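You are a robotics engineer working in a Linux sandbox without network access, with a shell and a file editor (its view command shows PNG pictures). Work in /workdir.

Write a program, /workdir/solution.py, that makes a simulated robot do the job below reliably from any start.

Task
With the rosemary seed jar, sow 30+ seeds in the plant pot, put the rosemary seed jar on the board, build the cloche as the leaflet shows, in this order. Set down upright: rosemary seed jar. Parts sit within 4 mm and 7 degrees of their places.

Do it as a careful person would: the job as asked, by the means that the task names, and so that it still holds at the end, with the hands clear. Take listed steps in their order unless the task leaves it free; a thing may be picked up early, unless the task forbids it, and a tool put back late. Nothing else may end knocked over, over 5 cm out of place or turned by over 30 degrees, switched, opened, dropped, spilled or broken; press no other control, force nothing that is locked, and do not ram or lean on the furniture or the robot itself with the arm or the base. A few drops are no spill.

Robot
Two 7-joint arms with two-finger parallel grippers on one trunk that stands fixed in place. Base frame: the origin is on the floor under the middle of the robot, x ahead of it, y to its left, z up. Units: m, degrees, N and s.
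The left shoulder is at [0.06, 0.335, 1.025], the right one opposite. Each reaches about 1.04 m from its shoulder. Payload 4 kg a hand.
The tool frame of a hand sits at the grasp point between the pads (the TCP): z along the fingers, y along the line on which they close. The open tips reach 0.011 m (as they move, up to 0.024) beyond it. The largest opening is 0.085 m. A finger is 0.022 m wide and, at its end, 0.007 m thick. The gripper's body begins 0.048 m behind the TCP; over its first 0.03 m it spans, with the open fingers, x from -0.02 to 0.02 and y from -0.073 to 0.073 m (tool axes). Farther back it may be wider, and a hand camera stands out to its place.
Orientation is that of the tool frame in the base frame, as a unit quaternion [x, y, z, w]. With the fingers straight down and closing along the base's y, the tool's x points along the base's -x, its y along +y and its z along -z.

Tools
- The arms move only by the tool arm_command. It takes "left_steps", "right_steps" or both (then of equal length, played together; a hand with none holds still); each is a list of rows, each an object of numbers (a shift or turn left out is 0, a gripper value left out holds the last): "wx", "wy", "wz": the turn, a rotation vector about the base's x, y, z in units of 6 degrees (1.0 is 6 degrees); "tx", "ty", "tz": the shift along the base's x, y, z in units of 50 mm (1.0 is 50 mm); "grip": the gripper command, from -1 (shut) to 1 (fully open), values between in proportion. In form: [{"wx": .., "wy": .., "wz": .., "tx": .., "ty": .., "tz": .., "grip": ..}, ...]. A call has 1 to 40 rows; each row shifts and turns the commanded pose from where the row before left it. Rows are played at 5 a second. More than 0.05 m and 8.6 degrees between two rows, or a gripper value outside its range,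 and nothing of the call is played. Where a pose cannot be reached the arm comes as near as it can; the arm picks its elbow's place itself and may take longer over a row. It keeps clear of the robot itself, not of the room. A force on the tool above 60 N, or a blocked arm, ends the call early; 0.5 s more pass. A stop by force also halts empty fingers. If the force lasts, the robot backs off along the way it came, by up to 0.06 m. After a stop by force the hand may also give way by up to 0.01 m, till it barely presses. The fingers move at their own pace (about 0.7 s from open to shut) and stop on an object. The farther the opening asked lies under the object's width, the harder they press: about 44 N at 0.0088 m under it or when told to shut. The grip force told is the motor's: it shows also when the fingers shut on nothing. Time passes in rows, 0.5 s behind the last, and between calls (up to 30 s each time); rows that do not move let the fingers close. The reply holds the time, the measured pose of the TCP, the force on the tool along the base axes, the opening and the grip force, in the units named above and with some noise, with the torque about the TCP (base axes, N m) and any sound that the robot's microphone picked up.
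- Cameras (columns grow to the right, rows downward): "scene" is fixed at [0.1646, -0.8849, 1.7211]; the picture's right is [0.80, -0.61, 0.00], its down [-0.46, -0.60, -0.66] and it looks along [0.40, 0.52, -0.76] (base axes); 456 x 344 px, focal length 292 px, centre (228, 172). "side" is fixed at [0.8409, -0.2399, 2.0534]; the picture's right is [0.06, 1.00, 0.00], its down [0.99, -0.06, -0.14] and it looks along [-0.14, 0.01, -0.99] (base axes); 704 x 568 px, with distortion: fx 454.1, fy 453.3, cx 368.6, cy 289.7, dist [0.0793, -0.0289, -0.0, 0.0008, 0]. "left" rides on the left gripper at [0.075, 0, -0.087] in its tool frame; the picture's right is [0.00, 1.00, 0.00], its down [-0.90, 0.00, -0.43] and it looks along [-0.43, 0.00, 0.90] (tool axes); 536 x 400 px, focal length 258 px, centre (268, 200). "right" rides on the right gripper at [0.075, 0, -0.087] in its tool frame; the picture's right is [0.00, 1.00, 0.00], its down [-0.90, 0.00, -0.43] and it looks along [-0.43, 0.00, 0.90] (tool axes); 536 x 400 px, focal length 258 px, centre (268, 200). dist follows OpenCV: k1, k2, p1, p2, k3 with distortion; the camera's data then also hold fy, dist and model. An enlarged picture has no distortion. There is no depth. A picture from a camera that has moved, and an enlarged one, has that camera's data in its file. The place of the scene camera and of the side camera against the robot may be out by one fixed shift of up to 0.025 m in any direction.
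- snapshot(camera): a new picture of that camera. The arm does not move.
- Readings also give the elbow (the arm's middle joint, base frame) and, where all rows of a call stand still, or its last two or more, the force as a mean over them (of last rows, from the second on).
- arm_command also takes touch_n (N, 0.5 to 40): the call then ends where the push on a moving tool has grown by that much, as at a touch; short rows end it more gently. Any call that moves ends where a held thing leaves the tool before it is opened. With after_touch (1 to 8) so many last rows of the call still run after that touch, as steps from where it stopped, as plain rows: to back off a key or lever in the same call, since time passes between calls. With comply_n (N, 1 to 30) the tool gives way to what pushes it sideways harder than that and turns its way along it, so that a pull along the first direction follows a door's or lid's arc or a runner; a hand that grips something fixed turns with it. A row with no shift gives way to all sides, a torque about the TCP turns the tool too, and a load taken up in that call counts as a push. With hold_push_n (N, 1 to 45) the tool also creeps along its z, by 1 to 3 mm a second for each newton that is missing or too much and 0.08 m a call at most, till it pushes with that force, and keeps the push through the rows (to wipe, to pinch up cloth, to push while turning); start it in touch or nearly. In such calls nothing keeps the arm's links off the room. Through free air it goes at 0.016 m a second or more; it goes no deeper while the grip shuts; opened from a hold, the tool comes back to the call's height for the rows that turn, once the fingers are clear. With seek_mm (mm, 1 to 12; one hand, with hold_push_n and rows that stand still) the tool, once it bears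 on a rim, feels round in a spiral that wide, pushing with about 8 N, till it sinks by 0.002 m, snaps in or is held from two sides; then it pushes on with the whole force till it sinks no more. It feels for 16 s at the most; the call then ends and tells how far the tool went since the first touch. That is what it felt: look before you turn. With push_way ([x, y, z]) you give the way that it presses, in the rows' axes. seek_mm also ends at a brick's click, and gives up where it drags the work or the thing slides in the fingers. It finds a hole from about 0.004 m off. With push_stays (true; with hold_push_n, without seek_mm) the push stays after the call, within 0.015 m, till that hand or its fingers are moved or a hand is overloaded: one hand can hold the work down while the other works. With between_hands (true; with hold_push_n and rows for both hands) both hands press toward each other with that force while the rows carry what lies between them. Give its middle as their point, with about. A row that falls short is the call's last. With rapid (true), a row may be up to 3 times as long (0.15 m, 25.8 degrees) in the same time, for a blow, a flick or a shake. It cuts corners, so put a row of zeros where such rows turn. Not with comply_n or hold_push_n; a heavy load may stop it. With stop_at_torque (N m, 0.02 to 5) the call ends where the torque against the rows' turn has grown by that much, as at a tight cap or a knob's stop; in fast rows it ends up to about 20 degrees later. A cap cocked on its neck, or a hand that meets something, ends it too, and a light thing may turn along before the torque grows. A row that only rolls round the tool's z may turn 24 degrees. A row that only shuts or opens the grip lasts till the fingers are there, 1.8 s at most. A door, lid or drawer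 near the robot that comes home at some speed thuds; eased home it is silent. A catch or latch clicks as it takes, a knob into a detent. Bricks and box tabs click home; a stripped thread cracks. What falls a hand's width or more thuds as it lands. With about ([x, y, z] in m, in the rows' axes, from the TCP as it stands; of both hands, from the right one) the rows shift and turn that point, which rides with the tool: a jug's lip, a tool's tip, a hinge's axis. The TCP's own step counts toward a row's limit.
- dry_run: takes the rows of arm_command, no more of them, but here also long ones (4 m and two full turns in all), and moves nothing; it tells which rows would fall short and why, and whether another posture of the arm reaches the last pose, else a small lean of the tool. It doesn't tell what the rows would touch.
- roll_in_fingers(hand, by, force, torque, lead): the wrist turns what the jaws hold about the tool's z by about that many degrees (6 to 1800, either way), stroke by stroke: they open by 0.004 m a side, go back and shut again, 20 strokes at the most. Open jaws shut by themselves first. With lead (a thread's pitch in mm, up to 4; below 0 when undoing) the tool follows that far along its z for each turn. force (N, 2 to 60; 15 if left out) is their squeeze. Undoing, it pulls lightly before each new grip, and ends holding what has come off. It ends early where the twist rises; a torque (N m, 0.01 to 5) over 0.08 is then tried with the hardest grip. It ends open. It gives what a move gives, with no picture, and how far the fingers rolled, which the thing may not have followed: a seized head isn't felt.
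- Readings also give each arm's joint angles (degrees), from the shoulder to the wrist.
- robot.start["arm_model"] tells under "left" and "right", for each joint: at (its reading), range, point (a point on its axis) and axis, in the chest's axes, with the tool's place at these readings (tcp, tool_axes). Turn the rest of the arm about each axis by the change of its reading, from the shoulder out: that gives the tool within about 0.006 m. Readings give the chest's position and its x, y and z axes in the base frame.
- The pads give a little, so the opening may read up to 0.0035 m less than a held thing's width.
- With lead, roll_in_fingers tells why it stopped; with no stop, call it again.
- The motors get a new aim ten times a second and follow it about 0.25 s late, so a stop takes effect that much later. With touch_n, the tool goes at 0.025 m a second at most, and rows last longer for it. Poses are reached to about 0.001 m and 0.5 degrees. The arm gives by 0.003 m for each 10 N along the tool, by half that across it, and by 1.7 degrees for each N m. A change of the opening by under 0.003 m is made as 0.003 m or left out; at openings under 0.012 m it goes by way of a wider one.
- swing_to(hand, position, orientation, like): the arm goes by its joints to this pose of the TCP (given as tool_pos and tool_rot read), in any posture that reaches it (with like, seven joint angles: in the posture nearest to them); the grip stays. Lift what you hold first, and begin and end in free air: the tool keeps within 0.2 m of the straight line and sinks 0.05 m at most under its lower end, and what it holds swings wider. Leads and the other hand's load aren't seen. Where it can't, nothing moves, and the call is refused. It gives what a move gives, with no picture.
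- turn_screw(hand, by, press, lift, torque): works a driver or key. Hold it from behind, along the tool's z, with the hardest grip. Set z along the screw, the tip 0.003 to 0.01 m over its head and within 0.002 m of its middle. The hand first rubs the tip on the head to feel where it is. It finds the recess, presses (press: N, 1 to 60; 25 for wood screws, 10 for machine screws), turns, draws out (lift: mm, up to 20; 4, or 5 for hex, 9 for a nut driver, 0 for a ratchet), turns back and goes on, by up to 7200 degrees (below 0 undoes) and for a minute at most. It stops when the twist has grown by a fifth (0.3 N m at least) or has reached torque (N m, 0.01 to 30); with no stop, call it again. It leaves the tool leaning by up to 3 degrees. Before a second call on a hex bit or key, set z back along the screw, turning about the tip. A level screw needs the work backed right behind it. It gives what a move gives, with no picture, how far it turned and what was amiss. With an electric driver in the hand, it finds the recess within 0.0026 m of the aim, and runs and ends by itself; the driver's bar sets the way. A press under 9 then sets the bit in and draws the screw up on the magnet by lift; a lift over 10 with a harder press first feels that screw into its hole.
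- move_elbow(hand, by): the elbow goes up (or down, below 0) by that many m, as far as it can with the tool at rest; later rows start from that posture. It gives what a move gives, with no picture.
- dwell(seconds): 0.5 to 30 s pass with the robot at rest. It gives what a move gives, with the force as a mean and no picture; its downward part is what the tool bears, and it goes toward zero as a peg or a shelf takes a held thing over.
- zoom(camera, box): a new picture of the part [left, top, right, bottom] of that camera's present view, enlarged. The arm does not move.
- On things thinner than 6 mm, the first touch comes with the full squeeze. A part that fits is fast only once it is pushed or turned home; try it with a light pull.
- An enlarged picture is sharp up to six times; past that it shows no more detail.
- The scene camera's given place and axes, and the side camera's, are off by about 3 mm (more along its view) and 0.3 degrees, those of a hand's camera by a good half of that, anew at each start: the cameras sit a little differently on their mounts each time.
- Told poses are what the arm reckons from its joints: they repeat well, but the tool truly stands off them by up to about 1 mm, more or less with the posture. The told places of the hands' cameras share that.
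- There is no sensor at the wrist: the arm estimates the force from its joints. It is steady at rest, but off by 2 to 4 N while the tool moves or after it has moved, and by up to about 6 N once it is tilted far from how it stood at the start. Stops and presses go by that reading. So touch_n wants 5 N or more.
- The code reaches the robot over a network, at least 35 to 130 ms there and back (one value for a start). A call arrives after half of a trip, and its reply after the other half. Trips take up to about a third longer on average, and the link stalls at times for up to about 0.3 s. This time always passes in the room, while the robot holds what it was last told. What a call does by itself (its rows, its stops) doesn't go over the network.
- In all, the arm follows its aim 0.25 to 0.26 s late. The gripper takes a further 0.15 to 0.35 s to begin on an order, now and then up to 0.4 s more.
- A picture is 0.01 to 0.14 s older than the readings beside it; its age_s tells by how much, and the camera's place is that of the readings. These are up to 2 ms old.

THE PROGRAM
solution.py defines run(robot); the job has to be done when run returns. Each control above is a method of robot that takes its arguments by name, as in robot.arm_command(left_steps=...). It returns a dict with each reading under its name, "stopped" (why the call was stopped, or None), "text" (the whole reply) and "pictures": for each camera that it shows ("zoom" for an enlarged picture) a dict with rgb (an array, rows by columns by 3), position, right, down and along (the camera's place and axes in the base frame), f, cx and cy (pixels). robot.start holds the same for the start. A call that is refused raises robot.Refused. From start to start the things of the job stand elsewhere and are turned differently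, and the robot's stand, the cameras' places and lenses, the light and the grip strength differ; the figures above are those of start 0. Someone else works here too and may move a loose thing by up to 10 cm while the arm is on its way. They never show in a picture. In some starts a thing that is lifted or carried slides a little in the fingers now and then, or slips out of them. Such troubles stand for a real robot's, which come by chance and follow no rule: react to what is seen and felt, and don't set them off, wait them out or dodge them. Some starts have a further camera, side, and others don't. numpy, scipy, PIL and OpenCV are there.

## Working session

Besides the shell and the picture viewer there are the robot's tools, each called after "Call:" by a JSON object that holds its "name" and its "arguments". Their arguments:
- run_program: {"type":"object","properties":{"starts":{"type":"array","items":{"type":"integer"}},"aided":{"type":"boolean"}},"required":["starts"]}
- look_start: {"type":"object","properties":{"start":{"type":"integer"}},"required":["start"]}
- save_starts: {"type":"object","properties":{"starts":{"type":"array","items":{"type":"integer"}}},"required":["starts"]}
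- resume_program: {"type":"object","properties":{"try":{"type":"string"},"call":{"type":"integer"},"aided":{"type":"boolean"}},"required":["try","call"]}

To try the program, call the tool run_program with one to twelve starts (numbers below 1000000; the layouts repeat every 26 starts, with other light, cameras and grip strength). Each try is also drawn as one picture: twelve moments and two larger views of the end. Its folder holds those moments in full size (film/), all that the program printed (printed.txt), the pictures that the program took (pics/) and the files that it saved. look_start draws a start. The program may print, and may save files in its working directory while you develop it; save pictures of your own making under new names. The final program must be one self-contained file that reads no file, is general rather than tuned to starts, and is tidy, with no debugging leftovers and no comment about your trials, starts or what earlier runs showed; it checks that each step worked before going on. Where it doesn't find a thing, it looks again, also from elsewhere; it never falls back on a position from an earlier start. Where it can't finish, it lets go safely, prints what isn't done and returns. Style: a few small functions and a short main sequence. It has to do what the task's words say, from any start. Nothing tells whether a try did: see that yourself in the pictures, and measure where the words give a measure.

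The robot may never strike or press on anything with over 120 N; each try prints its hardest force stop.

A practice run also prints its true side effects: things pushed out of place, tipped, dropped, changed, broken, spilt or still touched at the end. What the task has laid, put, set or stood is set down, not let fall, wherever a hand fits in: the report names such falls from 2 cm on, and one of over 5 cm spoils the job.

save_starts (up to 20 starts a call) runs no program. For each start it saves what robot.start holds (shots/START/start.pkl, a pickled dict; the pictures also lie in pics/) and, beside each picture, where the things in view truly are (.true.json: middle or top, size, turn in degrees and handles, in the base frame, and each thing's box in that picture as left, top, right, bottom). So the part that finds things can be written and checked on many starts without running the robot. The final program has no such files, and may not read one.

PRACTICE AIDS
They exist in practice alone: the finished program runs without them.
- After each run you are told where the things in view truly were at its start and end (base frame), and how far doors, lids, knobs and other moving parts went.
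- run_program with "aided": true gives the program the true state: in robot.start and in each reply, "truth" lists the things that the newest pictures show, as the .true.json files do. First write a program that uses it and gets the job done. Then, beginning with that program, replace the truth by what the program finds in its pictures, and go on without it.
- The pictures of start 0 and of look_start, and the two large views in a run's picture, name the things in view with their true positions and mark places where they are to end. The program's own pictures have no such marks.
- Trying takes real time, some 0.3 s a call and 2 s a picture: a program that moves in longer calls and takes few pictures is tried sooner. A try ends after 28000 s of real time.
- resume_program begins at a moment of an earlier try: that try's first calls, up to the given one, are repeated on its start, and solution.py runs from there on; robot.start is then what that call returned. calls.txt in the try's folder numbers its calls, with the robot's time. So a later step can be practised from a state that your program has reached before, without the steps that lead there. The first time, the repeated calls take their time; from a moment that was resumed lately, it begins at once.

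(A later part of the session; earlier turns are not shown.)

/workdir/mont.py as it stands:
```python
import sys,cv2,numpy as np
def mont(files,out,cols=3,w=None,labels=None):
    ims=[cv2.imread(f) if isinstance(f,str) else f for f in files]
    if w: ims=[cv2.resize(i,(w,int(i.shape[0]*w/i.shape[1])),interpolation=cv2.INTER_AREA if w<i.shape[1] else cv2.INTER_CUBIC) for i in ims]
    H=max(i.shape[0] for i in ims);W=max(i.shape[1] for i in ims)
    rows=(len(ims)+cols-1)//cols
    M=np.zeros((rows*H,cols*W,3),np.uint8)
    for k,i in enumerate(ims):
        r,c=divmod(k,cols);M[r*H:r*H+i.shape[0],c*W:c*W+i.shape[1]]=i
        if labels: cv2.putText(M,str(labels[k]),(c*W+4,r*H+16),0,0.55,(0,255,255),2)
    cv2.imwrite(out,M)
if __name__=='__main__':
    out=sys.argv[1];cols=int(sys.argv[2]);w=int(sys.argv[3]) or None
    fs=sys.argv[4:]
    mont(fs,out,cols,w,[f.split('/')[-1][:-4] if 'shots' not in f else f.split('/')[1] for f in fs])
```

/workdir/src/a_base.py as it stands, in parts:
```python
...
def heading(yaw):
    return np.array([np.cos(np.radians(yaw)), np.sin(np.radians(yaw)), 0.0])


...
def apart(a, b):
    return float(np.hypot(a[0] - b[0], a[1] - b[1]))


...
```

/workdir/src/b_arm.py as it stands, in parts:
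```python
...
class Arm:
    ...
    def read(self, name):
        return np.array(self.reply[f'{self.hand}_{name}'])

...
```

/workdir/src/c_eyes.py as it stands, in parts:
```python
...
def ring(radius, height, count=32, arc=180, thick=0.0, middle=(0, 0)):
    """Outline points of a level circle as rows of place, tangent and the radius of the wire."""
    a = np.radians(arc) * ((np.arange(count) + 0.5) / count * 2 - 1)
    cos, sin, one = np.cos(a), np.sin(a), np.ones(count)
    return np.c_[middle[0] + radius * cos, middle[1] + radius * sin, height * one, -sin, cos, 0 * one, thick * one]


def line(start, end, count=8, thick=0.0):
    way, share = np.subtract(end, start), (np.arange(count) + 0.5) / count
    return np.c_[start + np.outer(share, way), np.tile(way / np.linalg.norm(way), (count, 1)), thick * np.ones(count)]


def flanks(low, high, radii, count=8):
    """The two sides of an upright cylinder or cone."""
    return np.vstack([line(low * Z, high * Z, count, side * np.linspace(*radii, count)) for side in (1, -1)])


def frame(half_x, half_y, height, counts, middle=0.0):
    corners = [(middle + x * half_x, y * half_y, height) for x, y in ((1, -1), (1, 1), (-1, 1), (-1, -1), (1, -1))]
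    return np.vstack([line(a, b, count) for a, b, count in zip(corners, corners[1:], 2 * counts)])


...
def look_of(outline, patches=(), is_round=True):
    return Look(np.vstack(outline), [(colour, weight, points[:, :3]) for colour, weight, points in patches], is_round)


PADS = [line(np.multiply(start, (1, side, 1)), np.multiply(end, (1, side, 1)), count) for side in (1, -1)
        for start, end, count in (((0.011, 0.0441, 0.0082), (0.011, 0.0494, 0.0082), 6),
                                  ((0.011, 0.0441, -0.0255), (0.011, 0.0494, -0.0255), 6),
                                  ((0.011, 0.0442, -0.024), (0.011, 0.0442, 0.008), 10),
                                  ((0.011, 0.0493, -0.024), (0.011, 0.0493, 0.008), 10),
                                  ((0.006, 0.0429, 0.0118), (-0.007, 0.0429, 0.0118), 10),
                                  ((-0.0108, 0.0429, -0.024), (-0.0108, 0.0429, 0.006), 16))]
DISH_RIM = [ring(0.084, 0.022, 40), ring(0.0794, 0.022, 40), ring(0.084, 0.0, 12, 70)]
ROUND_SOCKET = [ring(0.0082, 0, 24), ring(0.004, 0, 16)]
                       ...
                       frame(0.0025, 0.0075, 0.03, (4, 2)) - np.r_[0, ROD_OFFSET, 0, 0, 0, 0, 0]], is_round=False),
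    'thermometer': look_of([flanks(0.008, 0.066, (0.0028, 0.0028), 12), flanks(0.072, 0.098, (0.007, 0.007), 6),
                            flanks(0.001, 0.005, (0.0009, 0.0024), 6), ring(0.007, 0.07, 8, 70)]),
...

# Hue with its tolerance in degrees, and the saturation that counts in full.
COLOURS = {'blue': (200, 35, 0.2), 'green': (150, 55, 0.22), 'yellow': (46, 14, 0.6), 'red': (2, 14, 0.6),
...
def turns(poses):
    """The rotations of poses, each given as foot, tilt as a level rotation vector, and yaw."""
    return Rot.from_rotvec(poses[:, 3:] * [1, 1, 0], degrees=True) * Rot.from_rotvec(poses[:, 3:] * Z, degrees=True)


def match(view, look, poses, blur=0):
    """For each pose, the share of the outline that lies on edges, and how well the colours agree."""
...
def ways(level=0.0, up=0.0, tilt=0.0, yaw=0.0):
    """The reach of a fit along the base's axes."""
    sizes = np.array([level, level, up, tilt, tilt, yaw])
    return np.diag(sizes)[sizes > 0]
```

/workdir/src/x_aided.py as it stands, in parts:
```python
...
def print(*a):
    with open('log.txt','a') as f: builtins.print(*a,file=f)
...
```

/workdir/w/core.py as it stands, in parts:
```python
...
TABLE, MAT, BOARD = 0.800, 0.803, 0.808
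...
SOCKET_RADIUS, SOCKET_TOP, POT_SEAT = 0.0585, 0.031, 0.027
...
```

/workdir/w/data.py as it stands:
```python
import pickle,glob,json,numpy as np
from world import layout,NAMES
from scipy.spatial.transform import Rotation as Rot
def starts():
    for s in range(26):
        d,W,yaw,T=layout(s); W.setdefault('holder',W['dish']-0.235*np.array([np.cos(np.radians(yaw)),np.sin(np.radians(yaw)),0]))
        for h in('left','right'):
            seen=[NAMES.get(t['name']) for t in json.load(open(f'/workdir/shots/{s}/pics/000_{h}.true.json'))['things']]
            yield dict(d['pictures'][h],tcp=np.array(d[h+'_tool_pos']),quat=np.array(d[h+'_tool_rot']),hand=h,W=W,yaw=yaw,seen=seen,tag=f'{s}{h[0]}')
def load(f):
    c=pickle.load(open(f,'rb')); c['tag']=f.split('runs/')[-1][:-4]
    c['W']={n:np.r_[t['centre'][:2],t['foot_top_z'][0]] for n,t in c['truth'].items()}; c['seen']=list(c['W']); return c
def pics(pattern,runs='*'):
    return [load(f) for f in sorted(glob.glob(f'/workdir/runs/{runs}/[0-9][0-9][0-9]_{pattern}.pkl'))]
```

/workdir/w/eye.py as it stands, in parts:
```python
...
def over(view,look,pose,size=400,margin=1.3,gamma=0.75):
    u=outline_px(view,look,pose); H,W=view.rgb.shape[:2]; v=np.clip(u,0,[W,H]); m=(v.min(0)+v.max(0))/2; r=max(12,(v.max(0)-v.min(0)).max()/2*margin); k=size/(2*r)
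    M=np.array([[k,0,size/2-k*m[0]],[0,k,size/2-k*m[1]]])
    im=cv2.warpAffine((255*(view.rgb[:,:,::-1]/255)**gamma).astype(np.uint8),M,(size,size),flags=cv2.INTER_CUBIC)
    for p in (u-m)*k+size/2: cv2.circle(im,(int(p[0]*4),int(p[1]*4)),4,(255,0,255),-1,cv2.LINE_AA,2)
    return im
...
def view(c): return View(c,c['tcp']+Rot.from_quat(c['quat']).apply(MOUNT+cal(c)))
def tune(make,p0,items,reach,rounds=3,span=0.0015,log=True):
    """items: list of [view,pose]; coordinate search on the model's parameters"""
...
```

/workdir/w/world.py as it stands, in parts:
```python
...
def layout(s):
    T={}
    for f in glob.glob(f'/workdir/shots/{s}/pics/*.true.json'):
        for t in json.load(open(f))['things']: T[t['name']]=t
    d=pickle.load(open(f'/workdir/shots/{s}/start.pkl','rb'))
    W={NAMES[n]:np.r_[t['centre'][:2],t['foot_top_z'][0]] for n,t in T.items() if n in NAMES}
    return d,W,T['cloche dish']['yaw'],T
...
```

View /workdir/w/m.png

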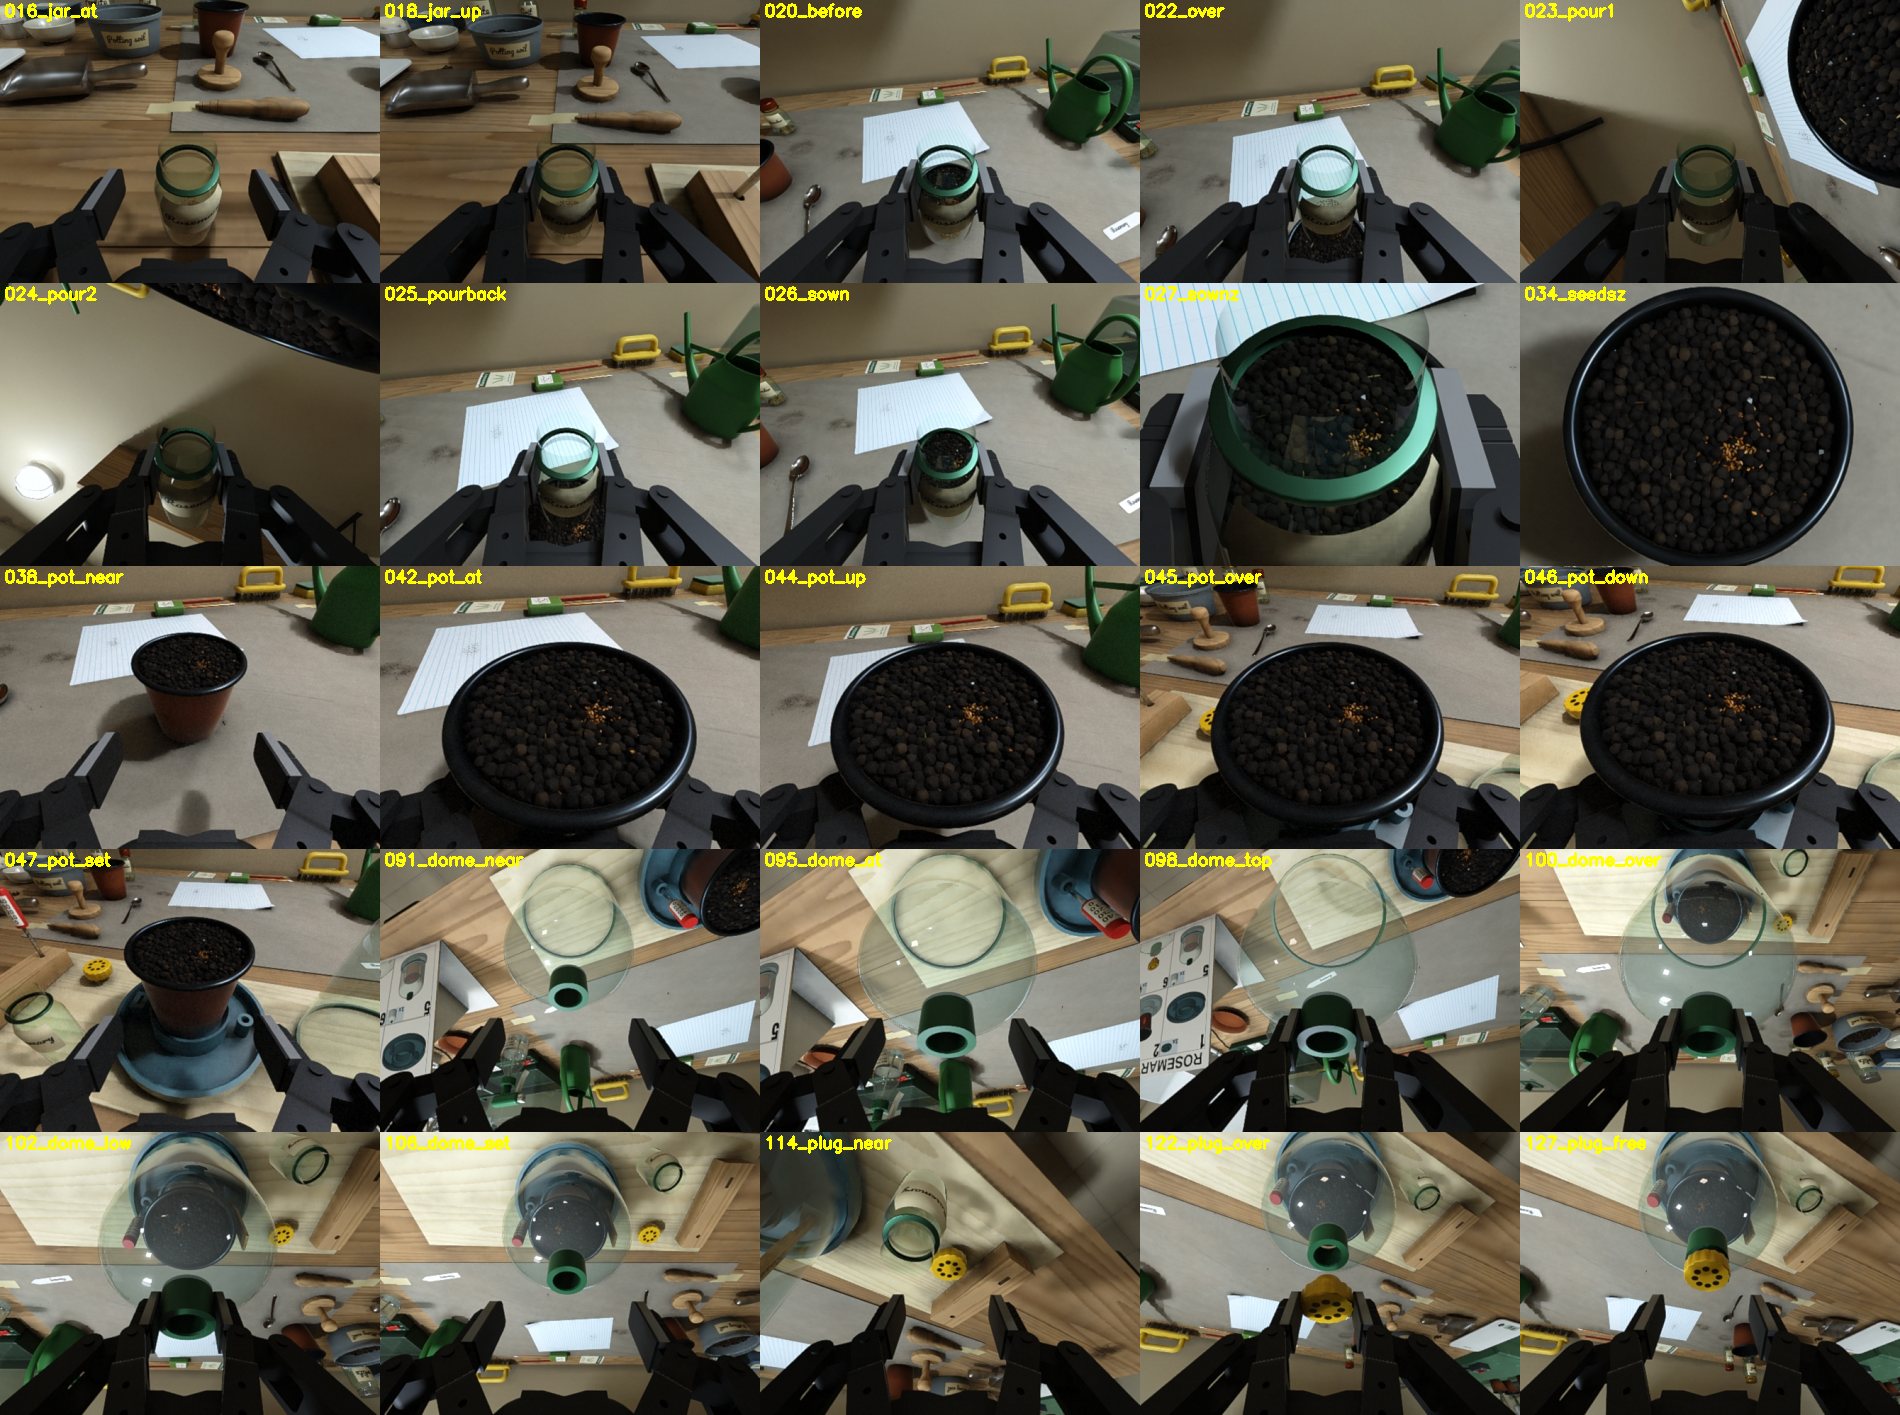

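```bash
cd /workdir && df -h . | tail -1 && du -sh runs && python - <<'E'
import re
s=open('src/c_eyes.py').read()
a=s.index("DISH_RIM ="); b=s.index("# Hue with")
s=s[:a]+'''DISH_RIM = [ring(0.0837, 0.0219, 40), ring(0.0789, 0.0219, 40), ring(0.0837, 0.0, 12, 70)]
ROUND_SOCKET = [ring(0.0082, 0, 24), ring(0.004, 0, 16)]
SLOT = [frame(0.008, 0.012, 0, (8, 6)), frame(0.0019, 0.0064, 0, (8, 3))]
LOOKS = {
    'pads': look_of(PADS, is_round=False),
    'dish': look_of(DISH_RIM + [ring(0.043, 0.0371, 24), ring(0.0401, 0.0371, 24), ring(0.0286, 0.0268, 16)],
                    [('blue', 0.5, ring(0.072, 0.015, 16)), ('blue', -0.5, ring(0.105, 0.01, 12))]),
    'sockets': look_of([part + np.r_[u * SOCKET_RADIUS, 0, SOCKET_TOP, 0, 0, 0, 0]
                        for u, parts in ((1, ROUND_SOCKET), (-1, SLOT)) for part in parts], is_round=False),
    'round socket': look_of(ROUND_SOCKET + [flanks(-0.02, 0, (0.0082, 0.0082), 4)]),
    'slot': look_of(SLOT, is_round=False),
    'pot': look_of([ring(0.0458, 0.0824, 64, thick=0.0025), flanks(0.035, 0.07, (0.0394, 0.0435)), ring(0.0334, 0, 8, 60)],
                   [('dark', 0.5, ring(0.025, 0.08, 12))]),
    'jar': look_of([ring(0.0152, 0.070, 40, thick=0.0017), ring(0.0152, 0.070, 24, thick=-0.0017),
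                    flanks(0.004, 0.056, (0.0201, 0.0201))],
                   [('green', 0.5, ring(0.0152, 0.071, 16)), ('green', -0.5, ring(0.024, 0.071, 8))]),
    'dome': look_of([ring(0.0189, 0.186), ring(0.0132, 0.186, 24), flanks(0.16, 0.184, (0.0188, 0.0188), 6),
                     ring(0.0733, 0.0027, 24, thick=0.0017), ring(0.0733, 0.0027, 24, thick=-0.0017)],
                    [('green', 0.5, ring(0.016, 0.186, 12)), ('green', -0.5, ring(0.035, 0.18, 12))]),
    'plug': look_of([ring(0.0177, 0.025), flanks(0.014, 0.024, (0.0188, 0.0188), 4), ring(0.0188, 0.0128, 12, 60)],
                    [('yellow', 0.5, ring(0.015, 0.025, 12)), ('yellow', -0.5, ring(0.034, 0.02, 12))]),
    'holder': look_of([frame(0.02, 0.07, 0.03, (24, 12)), ring(0.0035, 0.03, 10, middle=(0, ROD_OFFSET)),
                       frame(0.0025, 0.0075, 0.03, (4, 2)) - np.r_[0, ROD_OFFSET, 0, 0, 0, 0, 0]], is_round=False),
    'thermometer': look_of([flanks(0.008, 0.066, (0.0028, 0.0028), 12), flanks(0.072, 0.098, (0.007, 0.007), 6),
                            flanks(0.001, 0.005, (0.0009, 0.0024), 6), ring(0.007, 0.07, 8, 70)]),
    'cap': look_of([ring(0.0065, 0.115, 16), flanks(0.075, 0.113, (0.007, 0.007))],
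                   [('red', 1.0, ring(0.003, 0.115, 6)), ('red', -1.0, ring(0.016, 0.115, 8))]),
}

'''+s[b:]
open('src/c_eyes.py','w').write(s)
E
cat > w/t1.py <<'E'
from eye import *
def candidates(view, look, z, count=6, yaws=(0,), step=0.005):
    grid = np.array([(x,y,z,0,0,yaw) for x in np.arange(0.42,1.1,step) for y in np.arange(-0.55,0.65,step) for yaw in yaws])
    blur=round(0.4*step*view.f/0.5)
    score=np.concatenate([np.add(*match(view,look,g,blur)) for g in np.array_split(grid,8)])
    out=[]
    for _ in range(count):
        k=np.argmax(score); out.append((grid[k],score[k])); score[np.linalg.norm(grid[:,:2]-grid[k,:2],axis=1)<0.03]=-9
    return out
P=pics('survey*','018*')+pics('survey*','012*')+pics('survey*','014*')
for c in P:
    v=view(c); line=c['tag']
    for n,z in(('dish',BOARD),('pot',MAT),('jar',TABLE),('dome',BOARD),('plug',BOARD),('cap',0.812)):
        t=c['W'].get(n if n!='cap' else 'thermometer')
        if t is None: continue
        t0=time.process_time(); C=candidates(v,LOOKS[n],z); ok=[apart(p,t)<0.02 for p,_ in C]
        line+=f' |{n} '+(f'#{ok.index(True)} {C[ok.index(True)][1]:.2f}' if any(ok) else 'none')+f' f{max(s for (p,s),o in zip(C,ok) if not o):.2f}'
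    print(line,'%.1fs'%(time.process_time()-t0))
E
cd w && python t1.py
```

```text
/dev/vda        252G  2.5G   79G   4% /
939M	runs
018_start0/001_survey |dish #0 1.12 f0.48 |pot #0 1.18 f0.85 |jar #2 0.48 f0.63 |dome #0 0.93 f0.41 |plug #0 1.08 f0.71 |cap #0 1.27 f1.00 0.2s
018_start0/008_survey2 |dish #0 1.07 f0.45 |pot #0 1.22 f1.18 |jar #2 0.54 f0.65 |dome #0 0.86 f0.38 |plug #0 1.22 f0.68 |cap #0 1.19 f1.02 0.2s
018_start2/001_survey |dish #0 1.09 f0.44 |pot #0 1.18 f0.93 |jar #1 0.52 f0.65 |dome #0 1.07 f0.42 |plug #2 0.65 f0.67 |cap #0 0.97 f0.85 0.2s
018_start2/008_survey2 |dish #0 0.98 f0.44 |pot #1 1.20 f1.22 |jar #1 0.49 f0.56 |dome #0 0.99 f0.44 |plug none f0.60 |cap #0 1.04 f0.72 0.2s
012_start1/001_survey |dish #0 1.10 f0.44 |pot #0 1.22 f1.16 |jar #0 0.58 f0.54 |dome #0 0.97 f0.47 |plug #0 1.14 f0.71 |cap #0 1.43 f0.82 0.2s
012_start21/001_survey |dish #0 1.17 f0.44 |pot #0 1.17 f1.01 |jar none f0.61 |dome #1 0.45 f0.46 |plug #0 1.06 f0.63 |cap #2 0.54 f1.07 0.2s
014_start1/001_survey |dish #0 1.11 f0.42 |pot #0 1.15 f0.77 |jar #2 0.58 f0.62 |dome #0 0.90 f0.41 |plug #0 1.24 f0.68 |cap #0 1.36 f1.00 0.2s
014_start4/001_survey |dish #0 1.05 f0.42 |pot #0 1.17 f0.99 |jar #0 0.60 f0.57 |dome #0 0.85 f0.44 |plug #0 1.21 f0.69 |cap #0 1.41 f0.50 0.2s
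```

```bash
cd /workdir/w && cat > t2.py <<'E'
from eye import *
for s in (0,1,2,3,12):
    T=layout(s)[3]; print(s,[(n[:9],T[n]['yaw'],T[n]['tilt'],T[n]['centre']) for n in('cloche dish','stake holder','plant stake','stem thermometer') if n in T])
for r in('018_start0','018_start2','016_start1'):
    for c in pics('stake_*',r)+pics('therm*',r):
        n='stake' if 'stake' in c['tag'] else 'thermometer'
        if c['tag'].endswith('z') and n in c['truth']: t=c['truth'][n]; print(c['tag'],t['centre'],t['yaw'],t['tilt'],t['foot_top_z'],round(c['f']))
E
python t2.py; cd ..; ls runs/012_start1/*.png runs/014_start1/*.png | sed 's/.*runs.//' | tr '\n' ' '
```

```text
0 [('cloche di', -92.0, 0, [0.656, -0.09, 0.826]), ('stake hol', -92.0, 0, [0.663, 0.145, 0.823]), ('plant sta', -92.0, 2, [0.618, 0.144, 0.869]), ('stem ther', -92.0, 4, [0.711, 0.146, 0.869])]
1 [('cloche di', -89.0, 0, [0.668, -0.042, 0.826]), ('stake hol', -89.0, 0, [0.666, 0.193, 0.823]), ('plant sta', -89.0, 2, [0.621, 0.19, 0.869]), ('stem ther', -89.0, 4, [0.714, 0.196, 0.869])]
2 [('cloche di', 95.0, 1, [0.665, -0.085, 0.828]), ('plant sta', 95.0, 3, [0.73, -0.318, 0.872]), ('stem ther', 95.0, 5, [0.637, -0.325, 0.871])]
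3 [('cloche di', -91.0, 0, [0.616, 0.029, 0.826]), ('stake hol', -91.0, 0, [0.622, 0.264, 0.823]), ('plant sta', -91.0, 2, [0.577, 0.263, 0.869]), ('stem ther', -91.0, 4, [0.67, 0.265, 0.869])]
12 [('cloche di', 89.0, 0, [0.563, 0.021, 0.826]), ('stake hol', 89.0, 0, [0.557, -0.214, 0.823]), ('plant sta', 89.0, 2, [0.602, -0.217, 0.869]), ('stem ther', 88.0, 4, [0.514, -0.216, 0.869])]
018_start0/052_stake_nearz [0.618, 0.144, 0.869] -92.0 2 [0.812, 0.927] 656
018_start0/054_stake_closez [0.618, 0.144, 0.869] -92.0 2 [0.812, 0.927] 536
018_start0/058_stake_upz [0.619, 0.144, 0.909] -92.0 0 [0.852, 0.967] 1434
018_start0/060_stake_topz [0.659, -0.028, 0.991] -92.0 0 [0.933, 1.048] 586
018_start0/062_stake_overz [0.659, -0.03, 0.909] -92.0 0 [0.852, 0.967] 1434
018_start0/064_stake_over2z [0.658, -0.032, 0.899] -92.0 0 [0.841, 0.956] 1518
018_start0/066_stake_inz [0.658, -0.031, 0.88] -92.0 0 [0.822, 0.937] 1518
018_start0/069_stake_setz [0.658, -0.032, 0.873] -92.0 0 [0.815, 0.93] 474
018_start0/072_thermometer_nearz [0.711, 0.145, 0.869] -91.0 5 [0.811, 0.927] 662
018_start0/074_thermometer_closez [0.711, 0.145, 0.869] -91.0 5 [0.811, 0.927] 538
018_start0/078_thermometer_upz [0.711, 0.144, 0.91] -91.0 4 [0.852, 0.968] 1441
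018_start0/080_thermometer_topz [0.654, -0.15, 0.994] -91.0 4 [0.936, 1.052] 588
018_start0/082_thermometer_overz [0.654, -0.154, 0.913] -91.0 4 [0.855, 0.971] 1454
018_start0/084_thermometer_over2z [0.654, -0.15, 0.902] -91.0 4 [0.844, 0.96] 1503
018_start0/086_thermometer_inz [0.656, -0.15, 0.883] -91.0 3 [0.825, 0.941] 1518
018_start0/089_thermometer_setz [0.657, -0.151, 0.872] -96.0 4 [0.814, 0.93] 477
018_start2/052_stake_nearz [0.729, -0.318, 0.872] 95.0 3 [0.815, 0.93] 653
018_start2/054_stake_closez [0.729, -0.318, 0.872] 95.0 3 [0.815, 0.93] 532
018_start2/058_stake_upz [0.729, -0.319, 0.913] 95.0 1 [0.856, 0.971] 1434
018_start2/060_stake_topz [0.671, -0.148, 0.993] 95.0 1 [0.936, 1.051] 584
018_start2/062_stake_overz [0.671, -0.146, 0.912] 95.0 1 [0.854, 0.969] 1441
018_start2/064_stake_over2z [0.669, -0.143, 0.901] 95.0 1 [0.843, 0.958] 1518
018_start2/066_stake_inz [0.67, -0.143, 0.882] 95.0 1 [0.824, 0.939] 1518
018_start2/069_stake_setz [0.669, -0.143, 0.874] 95.0 1 [0.817, 0.932] 470
018_start2/072_thermometer_nearz [0.636, -0.327, 0.871] 94.0 7 [0.812, 0.929] 656
018_start2/074_thermometer_closez [0.636, -0.327, 0.871] 94.0 7 [0.812, 0.929] 534
018_start2/078_thermometer_upz [0.636, -0.326, 0.911] 94.0 7 [0.853, 0.969] 1434
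018_start2/080_thermometer_topz [0.66, -0.025, 0.994] 94.0 7 [0.936, 1.052] 586
018_start2/082_thermometer_overz [0.659, -0.021, 0.913] 94.0 7 [0.855, 0.971] 1434
018_start2/084_thermometer_over2z [0.66, -0.025, 0.902] 94.0 7 [0.844, 0.96] 1503
018_start2/086_thermometer_inz [0.66, -0.025, 0.898] 94.0 7 [0.84, 0.956] 1518
018_start2/088_thermometer_over2z [0.662, -0.025, 0.902] 94.0 7 [0.844, 0.96] 1518
018_start2/090_thermometer_inz [0.664, -0.026, 0.882] 94.0 8 [0.824, 0.94] 1518
018_start2/093_thermometer_setz [0.563, 0.041, 0.815] 53.0 89 [0.805, 0.826] 464
016_start1/003_stake_nearz [0.621, 0.19, 0.869] -89.0 2 [0.812, 0.927] 656
016_start1/005_stake_atz [0.621, 0.19, 0.869] -89.0 2 [0.812, 0.927] 1305
016_start1/007_stake_gripz [0.621, 0.192, 0.87] -89.0 0 [0.812, 0.927] 1305
016_start1/009_stake_upz [0.621, 0.192, 0.909] -89.0 0 [0.851, 0.966] 1434
016_start1/011_stake_overz [0.671, 0.016, 0.908] -89.0 0 [0.851, 0.966] 1441
016_start1/013_stake_over2z [0.667, 0.017, 0.899] -89.0 0 [0.841, 0.956] 1518
016_start1/015_stake_inz [0.666, 0.016, 0.873] -89.0 2 [0.815, 0.93] 1518
016_start1/018_stake_setz [0.667, 0.016, 0.873] -90.0 1 [0.815, 0.93] 469
016_start1/020_thermometer_nearz [0.714, 0.196, 0.869] -89.0 5 [0.811, 0.927] 657
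016_start1/022_thermometer_atz [0.714, 0.196, 0.869] -89.0 5 [0.811, 0.927] 1305
016_start1/024_thermometer_gripz [0.714, 0.193, 0.869] -90.0 4 [0.811, 0.927] 1306
016_start1/026_thermometer_upz [0.714, 0.193, 0.91] -90.0 4 [0.852, 0.968] 1454
016_start1/028_thermometer_overz [0.673, -0.1, 0.909] -101.0 4 [0.851, 0.967] 1434
016_start1/030_thermometer_over2z [0.669, -0.101, 0.9] -101.0 4 [0.842, 0.958] 1518
016_start1/032_thermometer_inz [0.669, -0.102, 0.872] -104.0 0 [0.815, 0.93] 1518
016_start1/035_thermometer_setz [0.671, -0.1, 0.872] -104.0 3 [0.815, 0.93] 467
012_start1/001_survey.png 012_start1/002_tile.png 012_start1/003_tilez.png 012_start1/004_tile.png 012_start1/005_tilez.png 012_start1/006_tile.png 012_start1/007_tilez.png 012_start1/008_tile.png 012_start1/009_tilez.png 012_start1/010_tile.png 012_start1/011_tilez.png 012_start1/012_tile.png 012_start1/013_tilez.png 012_start1/014_jar_near.png 012_start1/015_jar_nearz.png 012_start1/016_jar_close.png 012_start1/017_jar_closez.png 012_start1/018_jar_grip.png 012_start1/019_jar_up.png 012_start1/020_over.png 012_start1/021_pour1.png 012_start1/022_pour2.png 012_start1/023_pourback.png 012_start1/024_jar_over.png 012_start1/025_jar_down.png 012_start1/026_jar_set.png 012_start1/027_jar_setz.png 012_start1/028_pot_near.png 012_start1/029_pot_nearz.png 012_start1/030_pot_close.png 012_start1/031_pot_closez.png 012_start1/032_pot_grip.png 012_start1/033_pot_up.png 012_start1/034_pot_over.png 012_start1/035_pot_down.png 012_start1/036_pot_set.png 012_start1/037_pot_setz.png 012_start1/038_end.png 012_start1/film.png 014_start1/001_survey.png 014_start1/002_pot0_a.png 014_start1/003_pot0_az.png 014_start1/004_pot0_b.png 014_start1/005_pot0_c.png 014_start1/006_pot0_d.png 014_start1/007_pot0_e.png 014_start1/008_pot0_f.png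 014_start1/009_pot1_a.png 014_start1/010_pot1_az.png 014_start1/011_pot1_b.png 014_start1/012_pot1_c.png 014_start1/013_pot1_d.png 014_start1/014_pot1_e.png 014_start1/015_pot1_f.png 014_start1/016_pot2_a.png 014_start1/017_pot2_az.png 014_start1/018_pot2_b.png 014_start1/019_pot2_c.png 014_start1/020_pot2_d.png 014_start1/021_pot2_e.png 014_start1/022_pot2_f.png 014_start1/023_pot3_a.png 014_start1/024_pot3_az.png 014_start1/025_pot3_b.png 014_start1/026_pot3_c.png 014_start1/027_pot3_d.png 014_start1/028_pot3_e.png 014_start1/029_pot3_f.png 014_start1/030_pot4_a.png 014_start1/031_pot4_az.png 014_start1/032_pot4_b.png 014_start1/033_pot4_c.png 014_start1/034_pot4_d.png 014_start1/035_pot4_e.png 014_start1/036_pot4_f.png 014_start1/037_pot5_a.png 014_start1/038_pot5_az.png 014_start1/039_pot5_b.png 014_start1/040_pot5_c.png 014_start1/041_pot5_d.png 014_start1/042_pot5_e.png 014_start1/043_pot5_f.png 014_start1/044_potend.png 014_start1/045_potendz.png 014_start1/film.png 
```

```bash
cd /workdir/w && cat > t3.py <<'E'
from eye import *
ims=[]
def sock(c,u):
    y=c['truth']['dish']['yaw']; return np.r_[c['W']['dish']+u*SOCKET_RADIUS*heading(y)+SOCKET_TOP*Z,0,0,y]
R=('018_start0','018_start2','016_start1')
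G=lambda p:[c for r in R for c in pics(p,r)]
it=[[view(c),sock(c,-1)] for c in G('stake_overz') if 'dish' in c['W']]; t=[i[1] for i in it]
mk=lambda a,b,c,d,e,f:look_of([frame(a,b,0,(8,6)),frame(c,d,0,(8,3)),frame(e,f,-0.001,(8,3))],is_round=False)
p=tune(mk,[0.008,0.012,0.0024,0.0072,0.0018,0.0064],it,ways(0.002,0,0,2),span=0.0006)
for (v,q),t0 in zip(it,t): print((q-t0)*[1e3,1e3,1e3,1,1,1]); ims.append(over(v,mk(*p),q))
it=[[view(c),sock(c,1)] for c in G('thermometer_overz') if 'dish' in c['W']]; t=[i[1] for i in it]
mk=lambda a,b,c:look_of([ring(a,0,24),ring(b,0,16),flanks(-0.02,0,(c,c),4)])
p=tune(mk,[0.0082,0.004,0.0082],it,ways(0.002),span=0.0006)
for (v,q),t0 in zip(it,t): print((q-t0)*[1e3,1e3,1e3,1,1,1]); ims.append(over(v,mk(*p),q))
it=[]
for c in G('stake_near')+G('stake_close')+G('thermometer_near'):
    if 'dish' in c['W'] or 'holder' in c['W']:
        d=c['truth'].get('holder'); y=(d or c['truth']['dish'])['yaw']; f=c['W']['holder'] if d else c['W']['dish']-0.235*heading(y)
        it.append([view(c),np.r_[f,0,0,y]])
t=[i[1] for i in it]
mk=lambda a,b,h,r,o,e,f,o2:look_of([frame(a,b,h,(24,12)),ring(r,h,10,middle=(0,o)),frame(e,f,h,(4,2))-np.r_[0,o2,0,0,0,0,0]],is_round=False)
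p=tune(mk,[0.02,0.07,0.03,0.0035,0.047,0.0025,0.0075,0.047],it,ways(0.003,0,0,2))
for (v,q),t0 in list(zip(it,t))[:6]: print((q-t0)*[1e3,1e3,1e3,1,1,1],match(v,mk(*p),q[None])[0]); ims.append(over(v,mk(*p),q))
mont(ims,'m.png',4)
E
python t3.py
```

```text
[ 7.6  12.    2.28  6.76  1.8   6.12] 0.635
[ 7.6  12.    2.28  6.76  2.32  6.12] 0.692
[ 7.6  12.    2.28  6.76  2.32  6.12] 0.695
[-1.02  0.53  0.    0.    0.    0.73]
[ 0.3  -0.36  0.    0.    0.    0.13]
[-0.35 -0.81  0.    0.    0.   -0.33]
[8.2  4.48 7.72] 0.408
[8.08 4.44 7.76] 0.542
[8.   4.44 7.88] 0.698
[-1.53 -1.8   0.    0.    0.    0.  ]
[ 0.2  -0.72  0.    0.    0.    0.  ]
[-0.33 -1.11  0.    0.    0.    0.  ]
[19.8 70.  30.   4.3 45.8  2.8  6.  45.5] 0.449
[19.8 70.  30.   3.5 45.2  2.8  6.7 45.3] 0.467
[19.8 70.  30.   3.4 45.2  2.8  6.7 45.3] 0.468
[-0.5  -0.06  0.    0.    0.   -0.05] [0.6]
[ 1.03 -0.82  0.    0.    0.    0.42] [0.37]
[-0.84 -0.64  0.    0.    0.   -0.31] [0.59]
[-0.24 -0.23  0.    0.    0.   -0.02] [0.62]
[ 1.22 -0.6   0.    0.    0.    0.14] [0.33]
[-0.28 -0.52  0.    0.    0.   -0.29] [0.37]
```

View /workdir/w/m.png

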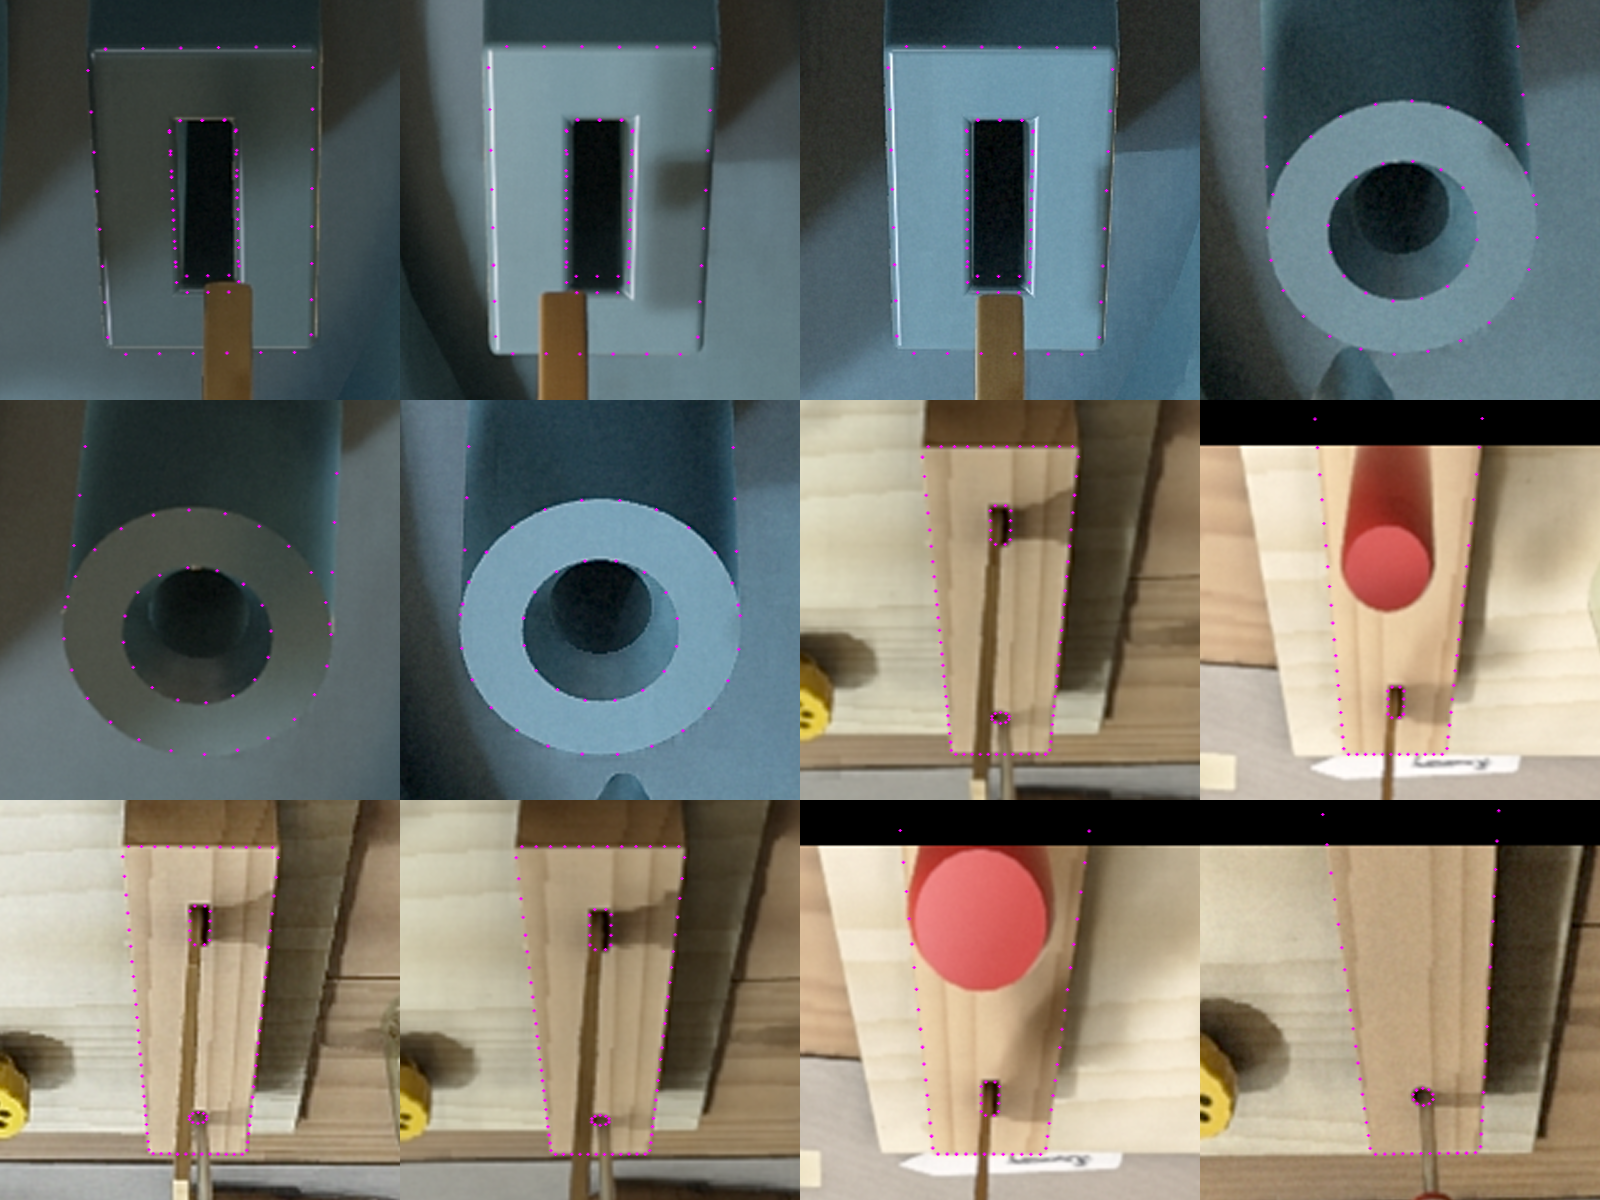

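```bash
cd /workdir/w && cat > t4.py <<'E'
from eye import *
ims=[]
R=('018_start0','018_start2','016_start1')
G=lambda p:[c for r in R for c in pics(p,r)]
def W(level,up,tilt,pivot):
    a=np.radians(tilt)*pivot
    return np.array([[level,0,0,0,0,0],[0,level,0,0,0,0],[0,0,up,0,0,0],[0,a,0,tilt,0,0],[-a,0,0,0,tilt,0]])
cs=G('thermometer_up')+G('thermometer_over')+G('thermometer_top')
it=[[view(c),np.r_[c['W']['thermometer'],0,0,0]] for c in cs]
def mk(r,R,h0,h1,tip,cone): return look_of([flanks(0.008,h0-0.008,(r,r),12),flanks(h0+0.002,0.098,(R,R),8),flanks(0.001,cone,(tip,r-0.0003),6),ring(R,h0,10,60),ring(R,h1,10,60)])
p=[0.0028,0.007,0.072,0.075,0.0009,0.005]
for i in it: i[1]=fit(i[0],mk(*p),i[1],W(0.008,0.0003,9,0.0575))[0]
p=tune(mk,p,it,W(0.001,0.0001,1.5,0.0575),span=0.002)
for (v,q),c in zip(it,cs):
    ax=turns(q[None]).apply(Z)[0]; t=c['truth']['thermometer']
    print(((q[:3]+0.0575*ax-t['centre'])*1000).round(1),q[3:5],np.hypot(*q[3:5]).round(1),t['tilt'],match(v,mk(*p),q[None])[0]); ims.append(over(v,mk(*p),q,margin=1.2))
ims=ims[:4]
for c in G('thermometer_upz')[:1]+G('thermometer_overz')[:1]:
    k=[i for i,d in enumerate(cs) if d['tag'][:11]==c['tag'][:11] and d['tag'][15:]+'z'==c['tag'][15:]][0]; l=mk(*p); ims.append(over(view(c),l._replace(outline=l.outline[l.outline[:,2]<0.02]),it[k][1]))
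for c in pics('tilez','012_start1')+pics('stake_setz','018_start0')+pics('thermometer_setz','018_start0')+pics('tile_holderz','018_start2'):
    if 'stake' in c['W']:
        l=look_of([line((0,s*0.006,0),(0,s*0.006,0.115),23) for s in(1,-1)],is_round=False); ims.append(over(view(c),l,np.r_[c['W']['stake'],0,0,c['truth']['stake']['yaw']]))
mont(ims,'m.png',4)
E
python t4.py
```

```text
[ 2.53  7.   72.   75.    2.77  6.2 ] 0.619
[ 2.53  6.87 71.87 74.87  2.77  5.67] 0.65
[ 2.53  6.87 71.87 74.87  2.77  5.13] 0.655
[ 1.4 -0.4 -0.4] [-1.49 -6.87] 7.0 4 [0.61]
[ 5.3 -0.2 -2.6] [  1.86 -12.77] 12.9 7 [0.75]
[-0.9  0.2 -0.3] [-0.45  1.63] 1.7 4 [0.64]
[ 2.1 -1.2 -0.6] [ 0.72 -8.61] 8.6 4 [0.62]
[ 3.4 -0.2 -2.4] [ -0.35 -12.14] 12.1 7 [0.6]
[ 0.8 -0.5 -1. ] [ 0.19 -2.81] 2.8 4 [0.68]
[ 0.6 -0.1 -0.7] [ 1.07 -3.24] 3.4 4 [0.67]
[ 4.6  0.3 -2.6] [ -0.81 -13.29] 13.3 7 [0.66]
```

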